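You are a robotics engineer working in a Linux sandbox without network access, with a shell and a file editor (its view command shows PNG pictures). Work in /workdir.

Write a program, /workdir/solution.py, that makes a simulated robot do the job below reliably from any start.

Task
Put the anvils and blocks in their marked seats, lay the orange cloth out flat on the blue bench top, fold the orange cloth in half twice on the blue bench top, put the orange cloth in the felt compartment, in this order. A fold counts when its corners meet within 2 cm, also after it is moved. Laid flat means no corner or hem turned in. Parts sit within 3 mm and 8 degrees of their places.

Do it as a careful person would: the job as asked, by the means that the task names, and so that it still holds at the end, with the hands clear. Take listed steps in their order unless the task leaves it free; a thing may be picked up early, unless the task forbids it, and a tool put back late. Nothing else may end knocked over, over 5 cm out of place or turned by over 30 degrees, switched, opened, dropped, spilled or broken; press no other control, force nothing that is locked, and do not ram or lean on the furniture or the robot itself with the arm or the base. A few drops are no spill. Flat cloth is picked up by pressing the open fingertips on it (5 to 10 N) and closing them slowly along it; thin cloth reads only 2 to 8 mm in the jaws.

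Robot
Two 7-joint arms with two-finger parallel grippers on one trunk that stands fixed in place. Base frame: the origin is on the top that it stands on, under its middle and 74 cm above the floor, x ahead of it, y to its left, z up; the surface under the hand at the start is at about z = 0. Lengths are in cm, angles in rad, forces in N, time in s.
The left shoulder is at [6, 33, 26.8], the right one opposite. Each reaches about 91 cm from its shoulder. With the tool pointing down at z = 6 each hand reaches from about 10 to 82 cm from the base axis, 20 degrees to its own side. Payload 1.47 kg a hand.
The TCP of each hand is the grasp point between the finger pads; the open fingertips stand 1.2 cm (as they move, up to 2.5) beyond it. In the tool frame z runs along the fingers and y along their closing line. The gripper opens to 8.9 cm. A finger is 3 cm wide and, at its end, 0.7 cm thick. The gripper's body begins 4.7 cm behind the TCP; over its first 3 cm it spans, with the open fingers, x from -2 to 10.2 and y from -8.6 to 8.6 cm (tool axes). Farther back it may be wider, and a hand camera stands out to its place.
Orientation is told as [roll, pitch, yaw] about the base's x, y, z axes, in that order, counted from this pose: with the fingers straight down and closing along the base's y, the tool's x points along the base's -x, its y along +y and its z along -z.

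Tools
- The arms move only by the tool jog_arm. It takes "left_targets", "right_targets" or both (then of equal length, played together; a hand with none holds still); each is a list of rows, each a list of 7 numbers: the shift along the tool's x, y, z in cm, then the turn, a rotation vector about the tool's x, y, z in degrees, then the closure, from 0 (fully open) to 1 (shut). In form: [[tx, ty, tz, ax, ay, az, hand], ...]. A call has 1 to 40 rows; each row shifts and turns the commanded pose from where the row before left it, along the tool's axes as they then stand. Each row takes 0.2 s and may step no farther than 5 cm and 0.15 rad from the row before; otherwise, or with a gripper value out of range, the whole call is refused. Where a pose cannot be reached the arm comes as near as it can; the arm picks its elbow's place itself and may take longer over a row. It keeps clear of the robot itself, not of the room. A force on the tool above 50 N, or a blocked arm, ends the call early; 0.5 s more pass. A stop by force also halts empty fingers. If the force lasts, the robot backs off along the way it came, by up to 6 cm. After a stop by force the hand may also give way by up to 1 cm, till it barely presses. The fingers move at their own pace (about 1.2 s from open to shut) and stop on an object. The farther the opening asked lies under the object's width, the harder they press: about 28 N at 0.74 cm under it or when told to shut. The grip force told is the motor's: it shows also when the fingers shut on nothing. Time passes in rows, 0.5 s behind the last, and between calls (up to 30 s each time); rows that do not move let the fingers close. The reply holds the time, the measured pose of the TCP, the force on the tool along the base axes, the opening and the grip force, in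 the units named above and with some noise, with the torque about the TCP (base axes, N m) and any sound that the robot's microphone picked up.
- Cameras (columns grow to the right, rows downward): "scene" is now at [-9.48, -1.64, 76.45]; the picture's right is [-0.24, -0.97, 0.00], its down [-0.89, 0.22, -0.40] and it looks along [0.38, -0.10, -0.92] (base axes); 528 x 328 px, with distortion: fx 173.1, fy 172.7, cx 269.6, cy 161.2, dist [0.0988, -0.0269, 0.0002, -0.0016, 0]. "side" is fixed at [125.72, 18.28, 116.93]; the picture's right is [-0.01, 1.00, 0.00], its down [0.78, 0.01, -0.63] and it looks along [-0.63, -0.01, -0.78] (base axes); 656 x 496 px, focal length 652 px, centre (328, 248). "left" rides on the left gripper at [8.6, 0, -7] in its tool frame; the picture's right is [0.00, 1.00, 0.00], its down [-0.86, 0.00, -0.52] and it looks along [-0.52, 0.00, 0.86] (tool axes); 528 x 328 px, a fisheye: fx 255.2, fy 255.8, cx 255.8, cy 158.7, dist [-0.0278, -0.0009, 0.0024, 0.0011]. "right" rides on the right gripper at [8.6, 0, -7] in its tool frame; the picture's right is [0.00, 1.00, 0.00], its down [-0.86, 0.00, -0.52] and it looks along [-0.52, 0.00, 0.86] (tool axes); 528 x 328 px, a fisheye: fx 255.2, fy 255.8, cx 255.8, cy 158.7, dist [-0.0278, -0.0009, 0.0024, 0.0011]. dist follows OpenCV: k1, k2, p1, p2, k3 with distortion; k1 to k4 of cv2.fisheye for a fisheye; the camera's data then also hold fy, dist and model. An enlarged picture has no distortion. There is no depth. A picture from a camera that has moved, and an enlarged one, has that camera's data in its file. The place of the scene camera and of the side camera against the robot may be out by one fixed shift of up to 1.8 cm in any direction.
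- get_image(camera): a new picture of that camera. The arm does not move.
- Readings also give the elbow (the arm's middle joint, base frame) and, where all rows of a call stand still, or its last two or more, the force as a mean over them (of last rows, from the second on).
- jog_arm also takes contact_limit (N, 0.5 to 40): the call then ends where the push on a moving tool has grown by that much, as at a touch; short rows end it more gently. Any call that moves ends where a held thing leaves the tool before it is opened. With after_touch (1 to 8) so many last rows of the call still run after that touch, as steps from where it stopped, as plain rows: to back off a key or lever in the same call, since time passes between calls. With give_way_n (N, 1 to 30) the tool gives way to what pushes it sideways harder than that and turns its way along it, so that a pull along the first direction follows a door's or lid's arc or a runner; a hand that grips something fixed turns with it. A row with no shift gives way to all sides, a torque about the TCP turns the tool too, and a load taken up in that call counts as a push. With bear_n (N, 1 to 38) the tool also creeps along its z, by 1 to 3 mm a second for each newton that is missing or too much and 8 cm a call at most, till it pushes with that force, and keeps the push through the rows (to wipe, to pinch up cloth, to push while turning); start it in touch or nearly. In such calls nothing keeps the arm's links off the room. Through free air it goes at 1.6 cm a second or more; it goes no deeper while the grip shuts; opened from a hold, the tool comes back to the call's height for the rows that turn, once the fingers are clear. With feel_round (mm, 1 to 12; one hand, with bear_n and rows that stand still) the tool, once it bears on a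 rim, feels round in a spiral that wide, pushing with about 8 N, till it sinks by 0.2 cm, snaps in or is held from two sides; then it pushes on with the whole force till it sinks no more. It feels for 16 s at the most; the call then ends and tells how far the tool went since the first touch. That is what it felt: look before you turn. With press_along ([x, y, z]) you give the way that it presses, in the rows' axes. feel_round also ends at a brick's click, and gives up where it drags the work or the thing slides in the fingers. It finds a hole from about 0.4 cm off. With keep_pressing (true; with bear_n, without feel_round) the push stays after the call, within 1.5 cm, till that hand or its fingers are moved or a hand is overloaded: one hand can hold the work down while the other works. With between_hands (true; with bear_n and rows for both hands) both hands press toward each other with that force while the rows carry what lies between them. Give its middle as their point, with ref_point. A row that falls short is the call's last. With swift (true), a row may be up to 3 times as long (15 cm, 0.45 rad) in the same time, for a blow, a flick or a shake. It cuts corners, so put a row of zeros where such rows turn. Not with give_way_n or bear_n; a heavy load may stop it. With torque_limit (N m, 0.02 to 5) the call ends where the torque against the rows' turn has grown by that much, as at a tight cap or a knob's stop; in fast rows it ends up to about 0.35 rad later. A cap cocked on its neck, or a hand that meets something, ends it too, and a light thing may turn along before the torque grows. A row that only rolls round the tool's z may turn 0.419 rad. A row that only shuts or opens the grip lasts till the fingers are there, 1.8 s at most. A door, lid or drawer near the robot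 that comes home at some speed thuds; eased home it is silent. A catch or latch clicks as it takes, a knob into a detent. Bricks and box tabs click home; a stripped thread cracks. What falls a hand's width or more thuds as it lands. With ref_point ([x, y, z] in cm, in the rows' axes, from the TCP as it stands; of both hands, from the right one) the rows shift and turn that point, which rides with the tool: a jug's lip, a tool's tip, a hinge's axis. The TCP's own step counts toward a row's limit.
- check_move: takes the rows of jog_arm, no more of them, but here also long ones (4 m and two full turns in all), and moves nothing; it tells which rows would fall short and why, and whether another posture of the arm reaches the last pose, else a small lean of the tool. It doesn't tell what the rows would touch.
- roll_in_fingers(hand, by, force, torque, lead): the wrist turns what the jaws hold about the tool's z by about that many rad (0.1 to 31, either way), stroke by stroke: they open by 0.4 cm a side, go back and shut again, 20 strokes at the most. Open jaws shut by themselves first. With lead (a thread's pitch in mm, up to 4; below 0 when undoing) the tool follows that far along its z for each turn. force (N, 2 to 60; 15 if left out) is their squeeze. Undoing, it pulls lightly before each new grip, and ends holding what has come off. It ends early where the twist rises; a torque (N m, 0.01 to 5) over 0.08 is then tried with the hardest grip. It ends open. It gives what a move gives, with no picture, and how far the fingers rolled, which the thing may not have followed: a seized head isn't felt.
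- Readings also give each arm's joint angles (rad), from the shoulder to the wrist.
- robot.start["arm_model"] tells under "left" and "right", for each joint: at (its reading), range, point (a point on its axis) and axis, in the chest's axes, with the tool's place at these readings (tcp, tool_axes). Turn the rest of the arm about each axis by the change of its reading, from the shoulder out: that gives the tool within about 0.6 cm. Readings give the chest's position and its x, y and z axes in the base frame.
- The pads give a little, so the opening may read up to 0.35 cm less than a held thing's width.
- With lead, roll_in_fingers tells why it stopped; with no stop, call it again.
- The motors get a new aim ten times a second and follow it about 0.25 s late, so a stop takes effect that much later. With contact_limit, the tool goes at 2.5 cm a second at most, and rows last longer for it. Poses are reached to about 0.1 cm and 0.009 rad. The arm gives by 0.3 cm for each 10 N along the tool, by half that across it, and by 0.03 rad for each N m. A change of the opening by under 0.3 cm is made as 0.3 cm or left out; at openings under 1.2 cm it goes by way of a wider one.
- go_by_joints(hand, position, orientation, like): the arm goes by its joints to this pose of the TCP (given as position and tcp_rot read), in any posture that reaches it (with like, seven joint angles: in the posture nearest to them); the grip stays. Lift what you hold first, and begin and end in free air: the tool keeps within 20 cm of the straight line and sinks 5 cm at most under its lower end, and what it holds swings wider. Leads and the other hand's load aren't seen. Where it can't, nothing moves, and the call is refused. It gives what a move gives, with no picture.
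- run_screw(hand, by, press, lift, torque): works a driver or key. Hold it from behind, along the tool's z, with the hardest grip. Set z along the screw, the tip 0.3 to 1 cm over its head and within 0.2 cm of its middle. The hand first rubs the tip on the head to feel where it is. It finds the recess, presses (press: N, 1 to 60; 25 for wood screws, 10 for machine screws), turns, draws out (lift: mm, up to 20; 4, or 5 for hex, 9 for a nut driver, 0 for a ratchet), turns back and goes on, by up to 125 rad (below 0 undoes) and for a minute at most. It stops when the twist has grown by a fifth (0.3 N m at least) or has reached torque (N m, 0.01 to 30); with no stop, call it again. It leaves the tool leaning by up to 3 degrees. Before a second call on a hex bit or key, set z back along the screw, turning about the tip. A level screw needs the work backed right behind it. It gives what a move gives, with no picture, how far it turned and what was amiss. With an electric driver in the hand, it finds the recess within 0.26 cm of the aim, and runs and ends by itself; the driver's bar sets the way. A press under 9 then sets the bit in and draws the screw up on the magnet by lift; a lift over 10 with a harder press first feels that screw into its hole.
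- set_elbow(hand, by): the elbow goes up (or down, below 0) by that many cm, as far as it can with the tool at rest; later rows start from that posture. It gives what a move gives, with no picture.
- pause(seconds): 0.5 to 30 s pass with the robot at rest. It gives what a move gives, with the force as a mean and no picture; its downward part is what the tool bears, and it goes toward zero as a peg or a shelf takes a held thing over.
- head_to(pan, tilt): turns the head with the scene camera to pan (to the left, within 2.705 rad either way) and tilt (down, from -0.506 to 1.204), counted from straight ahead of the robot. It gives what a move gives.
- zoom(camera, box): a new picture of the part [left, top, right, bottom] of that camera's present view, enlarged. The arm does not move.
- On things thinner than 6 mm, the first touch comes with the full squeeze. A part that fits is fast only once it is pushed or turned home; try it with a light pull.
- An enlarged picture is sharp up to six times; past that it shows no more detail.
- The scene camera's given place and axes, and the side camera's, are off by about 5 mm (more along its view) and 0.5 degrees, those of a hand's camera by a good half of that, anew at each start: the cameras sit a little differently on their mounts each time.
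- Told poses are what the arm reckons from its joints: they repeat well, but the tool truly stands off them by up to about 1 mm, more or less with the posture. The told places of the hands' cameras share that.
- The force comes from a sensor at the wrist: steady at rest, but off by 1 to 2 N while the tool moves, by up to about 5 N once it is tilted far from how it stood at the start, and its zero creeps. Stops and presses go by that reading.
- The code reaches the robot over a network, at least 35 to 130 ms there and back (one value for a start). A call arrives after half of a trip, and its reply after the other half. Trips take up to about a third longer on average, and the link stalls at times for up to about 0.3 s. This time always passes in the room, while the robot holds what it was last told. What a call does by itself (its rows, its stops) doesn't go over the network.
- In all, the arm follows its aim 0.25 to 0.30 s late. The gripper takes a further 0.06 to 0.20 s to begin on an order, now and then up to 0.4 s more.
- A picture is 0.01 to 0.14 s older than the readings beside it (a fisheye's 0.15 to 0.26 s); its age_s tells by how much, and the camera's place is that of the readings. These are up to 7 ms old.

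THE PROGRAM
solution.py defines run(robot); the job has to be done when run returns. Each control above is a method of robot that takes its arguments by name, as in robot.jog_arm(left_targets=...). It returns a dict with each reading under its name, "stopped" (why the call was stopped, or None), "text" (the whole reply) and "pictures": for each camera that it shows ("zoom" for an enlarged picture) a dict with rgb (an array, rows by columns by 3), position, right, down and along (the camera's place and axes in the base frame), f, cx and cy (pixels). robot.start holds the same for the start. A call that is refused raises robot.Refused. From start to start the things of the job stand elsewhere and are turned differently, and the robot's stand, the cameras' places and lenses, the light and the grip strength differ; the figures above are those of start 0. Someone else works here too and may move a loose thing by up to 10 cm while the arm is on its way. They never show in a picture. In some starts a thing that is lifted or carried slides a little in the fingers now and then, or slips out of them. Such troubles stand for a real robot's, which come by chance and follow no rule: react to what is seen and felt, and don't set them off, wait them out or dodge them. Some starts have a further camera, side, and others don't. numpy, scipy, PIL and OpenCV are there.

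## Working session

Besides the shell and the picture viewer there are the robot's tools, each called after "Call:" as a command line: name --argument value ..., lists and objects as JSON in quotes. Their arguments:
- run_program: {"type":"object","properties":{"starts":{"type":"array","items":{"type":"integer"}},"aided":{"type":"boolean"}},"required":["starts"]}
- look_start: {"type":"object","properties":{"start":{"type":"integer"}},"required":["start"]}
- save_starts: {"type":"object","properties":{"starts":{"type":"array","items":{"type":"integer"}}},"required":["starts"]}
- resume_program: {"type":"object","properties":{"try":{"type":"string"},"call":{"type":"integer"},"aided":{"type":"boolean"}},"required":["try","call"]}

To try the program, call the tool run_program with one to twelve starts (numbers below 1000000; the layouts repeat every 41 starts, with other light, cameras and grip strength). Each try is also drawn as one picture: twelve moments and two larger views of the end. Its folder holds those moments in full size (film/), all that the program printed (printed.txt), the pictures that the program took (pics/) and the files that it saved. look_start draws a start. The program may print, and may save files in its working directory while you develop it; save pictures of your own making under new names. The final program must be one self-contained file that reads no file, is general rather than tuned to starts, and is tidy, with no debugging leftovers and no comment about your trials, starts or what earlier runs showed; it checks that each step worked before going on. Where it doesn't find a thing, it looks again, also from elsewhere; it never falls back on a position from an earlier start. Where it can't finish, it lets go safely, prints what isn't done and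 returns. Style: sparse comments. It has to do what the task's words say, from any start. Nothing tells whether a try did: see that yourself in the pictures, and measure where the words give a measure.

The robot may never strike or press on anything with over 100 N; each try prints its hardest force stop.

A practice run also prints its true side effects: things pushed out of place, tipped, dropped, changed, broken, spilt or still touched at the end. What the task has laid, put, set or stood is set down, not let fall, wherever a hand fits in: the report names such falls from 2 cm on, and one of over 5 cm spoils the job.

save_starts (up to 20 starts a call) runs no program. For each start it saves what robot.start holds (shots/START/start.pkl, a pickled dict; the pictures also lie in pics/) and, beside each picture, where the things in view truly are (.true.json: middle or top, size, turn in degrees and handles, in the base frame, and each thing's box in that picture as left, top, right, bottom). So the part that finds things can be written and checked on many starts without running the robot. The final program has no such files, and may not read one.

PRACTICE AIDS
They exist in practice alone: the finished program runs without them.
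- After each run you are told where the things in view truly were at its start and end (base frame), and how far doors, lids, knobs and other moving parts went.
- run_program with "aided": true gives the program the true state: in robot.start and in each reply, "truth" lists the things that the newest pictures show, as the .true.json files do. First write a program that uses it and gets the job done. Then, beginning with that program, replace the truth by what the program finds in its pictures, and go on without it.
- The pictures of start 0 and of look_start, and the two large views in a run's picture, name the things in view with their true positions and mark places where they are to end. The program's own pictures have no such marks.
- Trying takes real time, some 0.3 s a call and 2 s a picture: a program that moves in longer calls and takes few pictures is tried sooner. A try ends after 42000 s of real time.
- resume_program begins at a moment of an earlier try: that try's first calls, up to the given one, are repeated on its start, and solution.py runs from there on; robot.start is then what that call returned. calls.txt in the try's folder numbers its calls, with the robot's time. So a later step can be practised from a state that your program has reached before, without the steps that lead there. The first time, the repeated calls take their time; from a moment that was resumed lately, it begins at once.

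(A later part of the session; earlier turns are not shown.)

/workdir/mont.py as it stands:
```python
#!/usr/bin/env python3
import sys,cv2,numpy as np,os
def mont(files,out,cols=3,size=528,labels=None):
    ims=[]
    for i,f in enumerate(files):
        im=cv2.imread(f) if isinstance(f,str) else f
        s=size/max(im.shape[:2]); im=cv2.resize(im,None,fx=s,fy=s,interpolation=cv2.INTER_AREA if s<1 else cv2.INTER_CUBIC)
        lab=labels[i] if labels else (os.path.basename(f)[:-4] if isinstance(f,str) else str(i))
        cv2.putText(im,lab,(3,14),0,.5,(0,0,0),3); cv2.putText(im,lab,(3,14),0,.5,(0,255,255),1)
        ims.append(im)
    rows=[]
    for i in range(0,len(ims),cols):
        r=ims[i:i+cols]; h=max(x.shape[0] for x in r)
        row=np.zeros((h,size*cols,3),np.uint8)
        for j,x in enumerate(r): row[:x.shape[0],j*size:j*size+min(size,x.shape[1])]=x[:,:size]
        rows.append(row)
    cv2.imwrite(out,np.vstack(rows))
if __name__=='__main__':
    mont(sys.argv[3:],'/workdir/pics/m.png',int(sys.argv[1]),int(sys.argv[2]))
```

```bash
cd /workdir; ls runs | tail -15; tail -40 runs/049_start416/log.txt | cut -c1-330
```

```text
048_start391
048_start432
049_start416
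049_start423
049_start430
049_start457
049_start464
049_start471
049_start473
049_start498
049_start505
049_start512
049_start514
049_start555
solution_036.py
[605 1560] peek: #67 [0.17, 0.2] ([[16.5, 7.8, 1.2], [20.4, -8.4, 0.7], [49.0, -10.7, 0.5], [41.6, -0.5, 0.1]], 3.8, 0.63)
[607 1570] jog: {'left': ([69.6 , 22.46,  2.83]), 'right': ([51.2 ,  4.19,  2.87])}  
[607 1570] down: {'left': (([-0.5, -1.5,  3.8]), ([ 0.05, -0.02, -0.  ])), 'right': (([ 0.1, -0.8,  7.8]), ([-0.02,  0.16, -0.02]))} [np.float64(-0.4), np.float64(0.0)]
[610 1587] jog: {'left': ([71.23, 20.74,  6.08]), 'right': ([52.74,  2.23,  6.11])}  
[614 1600] jog: {'left': ([48.93, 24.55, 45.03]), 'right': ([ 43.94, -12.12,  21.08])}  
[614 1602] snag: left 0.10
[614 1603] snag: right 0.12
[614 1604] look: #68 253.43 [[14.0, 19.7, 17.9, 21.2], [12.1, 2.0, 0.6, 1.8], [2.5, 1.4, 2.4, 1.7]] ([[0.2, -6.3, 4.7], [-4.8, -14.2, 11.8], [17.3, -20.0, 0.1], [20.3, -6.7, 0.2]], 20.7, 0.3)
[617 1616] jog: {'left': ([41.81, -1.21, 44.92]), 'right': ([ 43.94, -12.1 ,  21.07])}  
[617 1619] snag: left 0.00
[617 1620] snag: right 0.13
[617 1620] look: #69 176.19 [[26.3, 21.9, 17.2, 5.3], [1.0, 13.7, 0.6, 0.4], [2.7, 1.3, 2.6, 1.7]] ([[0.1, -6.4, 4.7], [-4.8, -14.2, 11.8], [17.3, -20.0, 0.1], [20.3, -6.7, 0.2]], 20.6, 0.3)
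[620 1627] jog: {'left': ([42.01, -0.21, 44.98]), 'right': ([ 43.95, -12.17,  20.94])}  
[620 1629] snag: left 0.00
[620 1630] snag: right 0.14
[620 1631] look: #70 193.07 [[27.0, 20.7, 20.5, 5.4], [1.1, 16.2, 1.0, 0.5], [2.8, 1.4, 2.2, 1.7]] ([[0.1, -6.4, 4.7], [-4.8, -14.3, 11.7], [17.3, -20.0, 0.1], [20.3, -6.7, 0.2]], 20.6, 0.3)
[622 1637] jog: {'left': ([41.94, -0.62, 44.97]), 'right': ([ 43.94, -12.11,  21.05])}  
[622 1641] snag: left 0.00
[622 1643] snag: right 0.15
[622 1643] look: #71 189.81 [[26.8, 20.5, 20.7, 5.3], [1.1, 16.2, 1.0, 0.4], [2.8, 1.4, 2.2, 1.7]] ([[0.1, -6.4, 4.7], [-4.8, -14.3, 11.8], [17.3, -20.0, 0.1], [20.3, -6.7, 0.2]], 20.7, 0.3)
[624 1652] jog: {'left': ([41.98, -0.41, 44.99]), 'right': ([ 43.94, -12.14,  20.94])}  
[624 1655] snag: left 0.00
[624 1658] snag: right 0.13
[624 1658] look: #72 184.43 [[26.8, 20.6, 20.7, 5.3], [1.0, 16.5, 0.9, 0.4], [2.7, 1.4, 2.1, 1.7]] ([[0.1, -6.4, 4.7], [-4.7, -14.2, 11.6], [17.3, -20.0, 0.1], [20.3, -6.7, 0.2]], 20.5, 0.3)
[627 1667] jog: {'left': ([42.07, -0.45, 45.07]), 'right': ([ 43.94, -12.11,  21.02])}  
[627 1670] snag: left 0.00
[627 1672] snag: right 0.14
[627 1673] look: #73 180.78 [[26.4, 20.5, 20.5, 5.8], [1.1, 16.3, 0.9, 0.5], [2.7, 1.3, 2.2, 1.7]] ([[0.1, -6.4, 4.7], [-4.7, -14.2, 11.8], [17.3, -20.0, 0.1], [20.4, -6.7, 0.2]], 20.7, 0.3)
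[629 1683] jog: {'left': ([41.96, -0.53, 44.97]), 'right': ([ 43.94, -12.12,  21.02])}  
[629 1686] snag: left 0.00
[629 1688] snag: right 0.13
[629 1688] look: #74 190.23 [[26.7, 20.5, 20.5, 5.5], [1.1, 16.3, 0.9, 0.5], [2.8, 1.4, 2.2, 1.7]] ([[0.1, -6.4, 4.7], [-4.8, -14.2, 11.7], [17.3, -20.0, 0.1], [20.4, -6.7, 0.2]], 20.6, 0.3)
[632 1696] jog: {'left': ([41.96, -0.53, 44.97]), 'right': ([ 43.94, -12.12,  21.01])}  
[632 1699] snag: left 0.00
[632 1701] snag: right 0.14
[632 1701] look: #75 188.36 [[26.7, 20.5, 20.7, 5.4], [1.1, 16.0, 0.9, 0.4], [2.7, 1.4, 2.2, 1.7]] ([[0.1, -6.4, 4.7], [-4.8, -14.3, 11.7], [17.3, -20.0, 0.1], [20.4, -6.7, 0.2]], 20.6, 0.3)
[632 1701] CRASH: Traceback (most recent call last): |   File "solution.py", line 2238, in run |     folding.run() |     ~~~~~~~~~~~^^ |   File "solution.py", line 2368, in again |     _run(self) |     ~~~~^^^^^^ |   File "solution.py", line 2204, in run |     hold = self.spread(lambda outline: self.first_feasible(self.first_hol
[638 1728] jog: {'left': ([28.99, 52.37, 28.9 ])}  
[641 1745] jog: {'right': ([ 28.77, -52.32,  28.84])}  
[641 1745] ACT: DONE ('ERR', 24.59)
```

```bash
cd /workdir; cat src/base.py
```

```text
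from itertools import combinations, product

import cv2
import numpy as np
from scipy import ndimage
from scipy.optimize import least_squares
from scipy.spatial.transform import Rotation

HANDS = ("left", "right")
OTHER = {"left": "right", "right": "left"}
SIDE = {"left": 1, "right": -1}
UP = np.array([0.0, 0.0, 1.0])
TOOL_DOWN = np.diag([-1.0, 1.0, -1.0])
CAMERA_AT = np.array([8.6, 0.0, -7.0])
CAMERA_TILT = np.radians(31.1)
FULL_OPEN = 8.9


class Trouble(Exception):
    """A step did not work out."""


def unit(v):
    v = np.asarray(v, float)
    return v / np.maximum(np.linalg.norm(v, axis=-1, keepdims=True), 1e-12)


def norm(v):
    return np.linalg.norm(v, axis=-1)


def turn(rotvec):
    return Rotation.from_rotvec(rotvec).as_matrix()


def rotvec(R):
    return Rotation.from_matrix(R).as_rotvec()


def heading(v):
    return np.arctan2(v[1], v[0])


def level(angle):
    return np.array([np.cos(angle), np.sin(angle), 0.0])


def wrap(angle):
    return (angle + np.pi) % (2 * np.pi) - np.pi


def at_height(p, z):
    return np.array([p[0], p[1], z], float)


class Pose:
    def __init__(self, p=(0, 0, 0), R=np.eye(3)):
        self.p, self.R = np.array(p, float), np.array(R, float)

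    def __call__(self, points):
        return np.asarray(points, float) @ self.R.T + self.p

    def __matmul__(self, other):
        return Pose(self(other.p), self.R @ other.R)

    def inv(self):
        return Pose(-self.R.T @ self.p, self.R.T)

    def shifted(self, by):
        return Pose(self.p + by, self.R)


def tip_reach(width):
    """How far the fingertips stand beyond the TCP; they swing on 5.5 cm links."""
    return np.sqrt(5.5 ** 2 - (3.55 - (FULL_OPEN - width) / 2) ** 2) - 3.0


def tool_axes(yaw, lean=(0, 0, 0)):
    """Tool turned by yaw, with its fingers leaning from straight down toward the level vector lean (rad)."""
    return turn(np.cross(lean, UP)) @ turn(UP * yaw) @ TOOL_DOWN


def tool_yaw(R):
    return np.arctan2(-R[1, 0] - R[0, 1], R[1, 1] - R[0, 0])


def tool_lean(R):
    return unit(at_height(R[:, 2], 0)) * (np.pi - tilt_of(R))


def tilt_of(R):
    return np.arccos(np.clip(R[2, 2], -1, 1))


class View:
    """A picture with its camera."""

    def __init__(self, picture, mount=Pose(), fingers=()):
        self.rgb, self.fingers, self.tone = picture["rgb"], fingers, None
        axes = np.array([picture["right"], picture["down"], picture["along"]], float).T
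        self.told = Pose(picture["position"], Rotation.from_matrix(axes).as_matrix())
        self.pose = self.told @ mount
        self.f = np.array([picture["f"], picture.get("fy", picture["f"])], float)
        self.centre = np.array([picture["cx"], picture["cy"]], float)
        self.size = np.array(self.rgb.shape[1::-1])
        self.lens = None
        if picture.get("model"):
            k = picture["dist"]
            if picture["model"] == "fisheye":
                a = np.linspace(0, 1.5, 400)
                self.lens = np.tan(a), a * (1 + k[0] * a ** 2 + k[1] * a ** 4 + k[2] * a ** 6 + k[3] * a ** 8)
            else:
                r = np.linspace(0, 1.9, 400)
                self.lens = r, np.maximum.accumulate(r * (1 + k[0] * r ** 2 + k[1] * r ** 4 + k[4] * r ** 6))

    def project(self, points):
        q = (np.asarray(points, float) - self.pose.p) @ self.pose.R
        xy = q[..., :2] / np.maximum(q[..., 2:], 1e-3)
        if self.lens:
            r = np.maximum(norm(xy), 1e-9)
            xy = xy * (np.interp(r, *self.lens, right=50) / r)[..., None]
        return xy * self.f + self.centre

    def rays(self, pixels):
        xy = (np.asarray(pixels, float) - self.centre) / self.f
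        if self.lens:
            r = np.maximum(norm(xy), 1e-9)
            xy = xy * (np.interp(r, *self.lens[::-1]) / r)[..., None]
        return unit(np.concatenate([xy, np.ones_like(xy[..., :1])], -1) @ self.pose.R.T)

    def on_level(self, pixels, z):
        d = self.rays(pixels)
        return self.pose.p + d * (z - self.pose.p[2]) / np.minimum(d[..., 2:], -1e-3)

    def inside(self, pixels, margin=0):
        return np.all((pixels >= margin) & (pixels <= self.size - 1 - margin), -1)


class Rig:
    """The two arms and their cameras, moved by poses in the base frame."""

    def __init__(self, robot):
        self.robot = robot
        self.state = dict(robot.start)
        self.opening = {h: self.width(h) if self.state[h + "_finger_force"] < 5 else 0.0 for h in HANDS}
        self.mount = {h: Pose() for h in (*HANDS, "scene", "side")}
        self.shoulder = {"left": np.array([6, 33, 26.8]), "right": np.array([6, -33, 26.8])}
        self.lens = {}

    def note(self, reply):
        self.state.update(reply)
        return reply

    def pose(self, hand):
        R = Rotation.from_euler("xyz", self.state[hand + "_tcp_rot"]).as_matrix() @ TOOL_DOWN
        return Pose(self.state[hand + "_position"], R)

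    def width(self, hand):
        return self.state[hand + "_width"]

    def force(self, hand):
        return np.array(self.state[hand + "_ft_force"], float)

    def fingers(self):
        return [solid.placed(self.pose(h)) for h in HANDS for solid in gripper_solids(self.width(h))]

    def last_joint(self, hand):
        return self.state[hand + "_joint angles"][6] * SIDE[hand]

    def wrist_turn(self, hand, pose):
        """The tool's yaw counted from the middle of the last joint's range."""
        return wrap(tool_yaw(pose.R) - heading(pose([0, 0, -25]) - self.shoulder[hand]) - np.pi)

    def path(self, hand, goals, step, swing, counts=None):
        """Poses from the present one through the goals, never turning the wrist through its stop."""
        start = self.pose(hand)
        twist = self.last_joint(hand) + wrap(self.wrist_turn(hand, start) - self.last_joint(hand))
        legs = []
        for i, goal in enumerate(goals):
            yaw0, lean0, lean1 = tool_yaw(start.R), tool_lean(start.R), tool_lean(goal.R)
            spin = wrap(tool_yaw(goal.R) - yaw0)
            change = self.wrist_turn(hand, goal) - twist
            if abs(spin) > 0.3 or norm(goal.p - start.p) > 15:
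                spin = change + wrap(spin - change)
            twist += spin + wrap(change - spin)
            n = counts[i] if counts else int(max(1, np.ceil(norm(goal.p - start.p) / step),
                                                 np.ceil(np.hypot(spin, 1.3 * norm(lean1 - lean0)) / swing)))
            legs.append([Pose(start.p + (goal.p - start.p) * s, tool_axes(yaw0 + spin * s, lean0 + (lean1 - lean0) * s))
                         for s in np.arange(1, n + 1) / n])
            start = goal
        return legs

    def rows(self, start, poses, openings):
        out = []
        for pose, opening in zip(poses, openings):
            step = start.inv() @ pose
            closure = float(np.clip(1 - opening / FULL_OPEN, 0, 1))
            out.append([*step.p.tolist(), *np.degrees(rotvec(step.R)).tolist(), closure])
            start = pose
        return out

    def jog(self, rows, **options):
        for i in range(0, len(next(iter(rows.values()))), 40):
            reply = self.note(self.robot.jog_arm(**{h + "_targets": r[i:i + 40] for h, r in rows.items()}, **options))
            debug("jog", {h: self.pose(h).p for h in rows}, (reply["stopped"] or "")[:90], [l[:300] for l in reply["text"].split("\n") if "out of reach" in l] or "")
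            if reply["stopped"] or "out of reach" in reply["text"]:
                return False
        return True

    def move(self, goals, opening=None, step=4.0, swing=0.125, rest=0, **options):
        """Take each hand in goals through its poses, together; tells whether they came through."""
        goals = {h: [g] if isinstance(g, Pose) else list(g) for h, g in goals.items()}
        counts = np.max([[len(leg) for leg in self.path(h, g, step, swing)] for h, g in goals.items()], 0).tolist()
        rows = {}
        for h, g in goals.items():
            poses = sum(self.path(h, g, step, swing, counts), []) + g[-1:] * rest
            self.opening[h] = self.opening[h] if opening is None else opening
            rows[h] = self.rows(self.pose(h), poses, [self.opening[h]] * len(poses))
        return self.jog(rows, **options)

    def stroke(self, shifts, openings, **options):
        """Shift the hands from where they were last sent, a row for each shift, so that a push is kept up."""
        rows = {}
        for h, way in shifts.items():
            widths = openings[h] if isinstance(openings, dict) else openings
            rows[h] = self.rows(self.pose(h), [self.pose(h).shifted(by) for by in way], widths)
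            self.opening[h] = widths[-1]
        return self.jog(rows, **options)

    def route(self, hand, goal, height=16.0):
        """Up, across and down to the goal."""
        ends = self.pose(hand), goal
        return [Pose(at_height(end.p, max(end.p[2], height)), end.R) for end in ends] + [goal]

    def travel(self, hand, goal, opening=None):
        if self.move({hand: self.route(hand, goal)}, opening, rest=2):
            return
        if not self.state["stopped"]:
            self.unbend(hand)
        if not self.move({hand: self.route(hand, goal, 22)}, opening, rest=2):
            raise Trouble(f"the {hand} hand was stopped on its way")

    def repose(self, hand, pose):
        """Go to the pose by the joints, into the posture with the elbow up."""
        like = [-SIDE[hand] * heading(pose.p - self.shoulder[hand]), 0.3, 0, 2, 0, 1.2, SIDE[hand] * self.wrist_turn(hand, pose)]
        try:
            self.note(self.robot.go_by_joints(hand=hand, position=pose.p.tolist(), like=list(map(float, like)),
                                              orientation=Rotation.from_matrix(pose.R @ TOOL_DOWN).as_euler("xyz").tolist()))
            debug("reposed", hand, self.state[hand + "_joint angles"], self.state["stopped"])
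        except self.robot.Refused as refusal:
            print(refusal)

    def unbend(self, hand):
        """Bring an arm that has run out of reach back to an easy place."""
        out = at_height(self.pose(hand).p - self.shoulder[hand], 0)
        self.repose(hand, Pose(self.shoulder[hand] + unit(out) * np.clip(norm(out) - 10, 30, 50), tool_axes(heading(out) + np.pi)))

    def park(self, hand):
        outward = 0.7 * SIDE[hand]
        place = self.shoulder[hand] + 30 * level(outward) + 2 * UP
        if norm(self.pose(hand).p - place) > 3:
            self.travel(hand, Pose(place, tool_axes(outward + np.pi + np.clip(self.last_joint(hand), -2.4, 2.4))))

    def reaches(self, hand, goals):
        poses = sum(self.path(hand, goals, 12.0, 0.5), [])
        try:
            reply = self.robot.check_move(**{hand + "_targets": self.rows(self.pose(hand), poses, [4.0] * len(poses))})
        except self.robot.Refused as refusal:
            debug("refused", str(refusal))
            return False
        debug("check", reply["text"][:300])
        return "fall short" not in reply["text"]

    def grip(self, hand, opening, rows=1, rest=0):
        openings = np.linspace(self.opening[hand], opening, rows + 1)[1:].tolist() + [opening] * rest
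        return self.stroke({hand: np.zeros((len(openings), 3))}, openings)

    def picture(self, camera):
        picture = self.note(self.robot.get_image(camera=camera))["pictures"][camera]
        view = View(picture, self.mount[camera], self.fingers())
        if camera in HANDS:
            self.lens[camera] = View(picture)
            self.lens[camera].pose = self.pose(camera).inv() @ view.told
        return view

    def close_up(self, hand, point, radius):
        """An enlarged picture of a ball round the point."""
        if hand not in self.lens:
            self.picture(hand)
        lens = self.lens[hand]
        q = self.pose(hand).inv()(point)
        half = min(lens.f[0] * np.arctan(radius / norm(q - lens.pose.p)), lens.size[1] / 2 - 1)
        middle = np.clip(lens.project(q), half, lens.size - 1 - half)
        box = np.round([*(middle - half), *(middle + half)]).astype(int).tolist()
        picture = self.note(self.robot.zoom(camera=hand, box=box))["pictures"]["zoom"]
        return View(picture, self.mount[hand], self.fingers())


def camera_pose(target, distance, yaw, slant=0.0):
    """Tool pose whose camera looks at target, heading yaw, slant rad up from straight down."""
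    R = tool_axes(yaw, level(yaw) * (slant - CAMERA_TILT))
    sight = level(yaw) * np.sin(slant) - UP * np.cos(slant)
    return Pose(np.asarray(target) - sight * distance - R @ CAMERA_AT, R)


def tips_at(point, R, width=0.0):
    return Pose(np.asarray(point) - R[:, 2] * tip_reach(width), R)
```

```bash
cd /workdir; cat dev.py | head -60; cat crop.py; cat helds.py; grep -n "ACT\|TROUBLE" runs/049_start416/log.txt | cut -c1-160 | tail -12
```

```text
import pickle,glob,sys,time,numpy as np
np.set_printoptions(precision=3,suppress=True,linewidth=200)
from mont import mont
def load_src(g,*names):
    for n in names: exec(compile(open(f'/workdir/src/{n}.py').read(),f'/workdir/src/{n}.py','exec'),g)
def data(s,run='006'):
    d=pickle.load(open(f'/workdir/runs/{run}_start{s}/data.pkl','rb'))
    d['T']={t['name']:t for t in d['truth']}
    return d
S=[0,1,2,3,4,7,9,11,12,13,15,22]
DEVSRC='''
def mkview(l,mount=Pose()):
    return View(l['pic'],mount,[x.placed(Pose(*l['tool'])) for x in gripper_solids(l.get('width',8.9))])
def draw(view,items,up=1,crop=None):
    im=cv2.resize(view.rgb[...,::-1],None,fx=up,fy=up,interpolation=cv2.INTER_CUBIC)
    for shape,pose in items:
        p=view.project(pose(shape.outline(pose.inv()(view.pose.p))[0])) if hasattr(shape,'outline') else view.project(pose(shape))
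        for q in (p+.5)*up-.5:
            if np.all(np.abs(q)<1e4): cv2.circle(im,tuple(np.round(q*8).astype(int).tolist()),6,(0,0,255),-1,cv2.LINE_AA,3)
    if crop is not None:
        c=view.project(crop[0])*up; r=crop[1]*view.f[0]/norm(crop[0]-view.pose.p)*up
        im=cv2.getRectSubPix(im,(int(2*r),int(2*r)),tuple(map(float,c)))
    return im
'''
DEVSRC+='''
def unplain(x):
    if isinstance(x,dict):
        if x.get('kind')=='pose': return Pose(x['p'],x['R'])
        if x.get('kind')=='view':
            v=View.__new__(View); v.rgb=x['rgb']; v.tone=None; v.told=unplain(x['told']); v.pose=unplain(x['pose']); v.f=x['f']; v.centre=x['centre']; v.lens=x['lens']
            v.size=np.array(v.rgb.shape[1::-1]); v.fingers=[Solid(h,unplain(p),r) for h,p,r in x['fingers']]; return v
        return {k:unplain(v) for k,v in x.items()}
    if isinstance(x,list): return [unplain(v) for v in x]
    return x
def kept(run,s,n):
    f=glob.glob(f'/workdir/runs/{run:03d}_start{s}/d{n:03d}_*.pkl' if isinstance(n,int) else f'/workdir/runs/{run:03d}_start{s}/d*_{n}.pkl')
    return unplain(pickle.load(open(f[0],'rb'))) if isinstance(n,int) else [unplain(pickle.load(open(g,'rb'))) for g in sorted(f)]
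'''
"""crop.py run cols size half s:n,n : pictures cropped round the cloth's true middle"""
from dev import *
load_src(globals(),"base","shapes","vision"); exec(DEVSRC)
run,cols,size=map(int,sys.argv[1:4]); half=float(sys.argv[4]); ims=[]
for a in sys.argv[5:]:
    s,ns=a.split(':')
    for n in ns.split(','):
        d=kept(run,int(s),int(n)); v=d['view']; t=[t for t in d['truth'] if t['name']=='orange cloth'][0]
        T=np.array(t['own_corners']); c=(np.array(t['centre'])+T.mean(0))/2 if half>6 else T.mean(0)
        p=v.project(c); r=half*v.f[0]/norm(c-v.pose.p); k=size/2/r
        im=cv2.warpAffine(v.rgb[...,::-1],np.float32([[k,0,size/2-k*p[0]],[0,k,size/2-k*p[1]]]),(size,size),flags=cv2.INTER_CUBIC)
        for q in v.project(T): cv2.circle(im,tuple(np.int32((q-p)*k+size/2).tolist()),2,(255,255,255),-1)
        cv2.putText(im,f'{s}#{n}',(2,12),0,.45,(0,255,255),1); ims.append(im)
ims+=[np.zeros_like(ims[0])]*(-len(ims)%cols)
cv2.imwrite('pics/m.png',np.vstack([np.hstack(ims[i:i+cols]) for i in range(0,len(ims),cols)]))
"""helds.py run cols size s:n,n,n ..."""
from dev import *
import cv2
run,cols,size=map(int,sys.argv[1:4]); ims=[]
for a in sys.argv[4:]:
    s,ns=a.split(':')
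    for n in ns.split(','):
        f=glob.glob(f'runs/{run:03d}_start{s}/d{int(n):03d}_*.pkl')
        im=cv2.resize(pickle.load(open(f[0],'rb'))['view']['rgb'][...,::-1],(size,size),interpolation=cv2.INTER_AREA) if f else np.zeros((size,size,3),np.uint8)
        cv2.putText(im,f'{s}#{n}',(2,12),0,.45,(0,255,255),1); ims.append(im)
ims+=[np.zeros_like(ims[0])]*(-len(ims)%cols)
cv2.imwrite('pics/m.png',np.vstack([np.hstack(ims[i:i+cols]) for i in range(0,len(ims),cols)]))
237:[387 1010] ACT: i [28.61  7.46  0.44]
250:[412 1037] ACT: st
259:[426 1073] TROUBLE: the cloth's layers do not lie evenly
265:[428 1077] ACT: D 0.92 [ 27.88 -20.45   0.  ]
275:[451 1124] TROUBLE: the cloth did not stay in the fingers
282:[461 1133] ACT: D 0.50 [ 30.65 -23.36   0.  ]
292:[480 1178] TROUBLE: the fingers did not catch the cloth
298:[486 1185] ACT: D 0.56 [ 27.59 -24.58   0.  ]
325:[524 1279] ACT: R- 2.17 {'left': np.float64(0.4193812725938871), 'right': np.float64(0.8498902226667857)} [ 38.8  -11.01  47.83  17.7 ] 22.76 2.46
355:[554 1377] ACT: R+ 1.87 {'left': np.float64(0.43380381687471997), 'right': np.float64(0.6374176670000893)} [ 35.65   6.34  16.94 -14.32] 19.48 2.02
391:[584 1481] ACT: H- -1.31 -81.64 24.59
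442:[641 1745] ACT: DONE ('ERR', 24.59)
```

```bash
cd /workdir; python - <<'E'
import dev, numpy as np
from PIL import Image
import glob,pickle
ims=[]
for n in (66,67,68,70):
    f=glob.glob(f'runs/049_start416/d{n:03d}_*')[0]
    d=pickle.load(open(f,'rb'))
    im=Image.fromarray(d['view']['rgb']).resize((450,450))
    ims.append(np.array(im))
    print(n,f)
Image.fromarray(np.hstack(ims)).save('pics/m.png')
t=[t for t in d['truth'] if 'cloth' in t['name']][0]
print(t)
E
```

```text
66 runs/049_start416/d066_peek.pkl
67 runs/049_start416/d067_peek.pkl
68 runs/049_start416/d068_look.pkl
70 runs/049_start416/d070_look.pkl
{'name': 'orange cloth', 'centre': [42.6, -5.6, 7.7], 'corners': [[35.6, -15.8, 14.3], [54.9, -7.4, 1.3], [44.8, 10.3, 0.1], [32.3, -5.9, 4.7]], 'top_z': 20.6, 'own_corners': [[32.3, -5.9, 4.7], [34.4, -15.0, 11.7], [54.1, -3.5, 0.1], [46.8, 8.1, 0.2]], 'lies_open': 0.3}
```

View /workdir/pics/m.png

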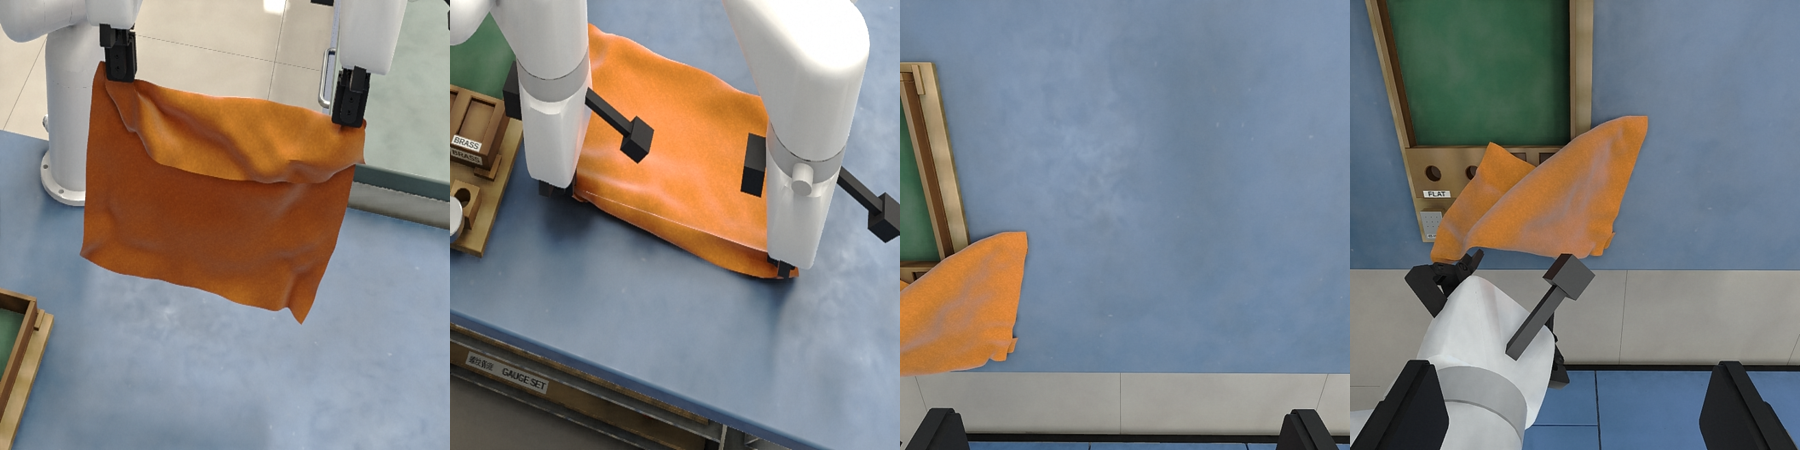

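```bash
cd /workdir; cat runs/04[3-9]_start*/log.txt runs/037_start*/log.txt | grep "snag:" | awk '{print $4, $5}' | sort | uniq -c | sort -k2,2 -k3,3n | awk '{printf "%s:%s x%s  ", $2,$3,$1}'; echo; grep -l "ACT: shed" runs/0[34]*/log.txt; sed -n 1,200p src/vision.py | grep -n "def \|^class " 
```

```text
left:0.00 x743  left:0.05 x1  left:0.06 x7  left:0.10 x1  left:1.00 x1  right:0.00 x710  right:0.01 x34  right:0.02 x1  right:0.12 x1  right:0.13 x3  right:0.14 x3  right:0.15 x1  
runs/045_start88/log.txt
6:def sample(image, pixels):
13:def pixel_grid(size):
17:def blur(image, sigma):
21:def colours(rgb):
26:def blobs(mask):
31:def area(points):
35:def box_round(points):
41:def in_sight(view, points, margin=2):
45:def match_edges(view, points, tangents, reach):
65:def edge_pairs(view, shape, pose, reach, screens=()):
76:def fit_pose(views, shape, pose, screens=(), reaches=(0.3, 0.3, 0.2, 0.2, 0.12, 0.12, 0.1), freedom=np.eye(6), slack=None):
108:def find_felt(view):
118:def find_labels(view):
131:def rough_case(view):
150:def calibrate(views, case, case_doubt=3.0):
152:    def unpack(x):
155:    def misses(x):
163:    def solve(x, tolerance):
```

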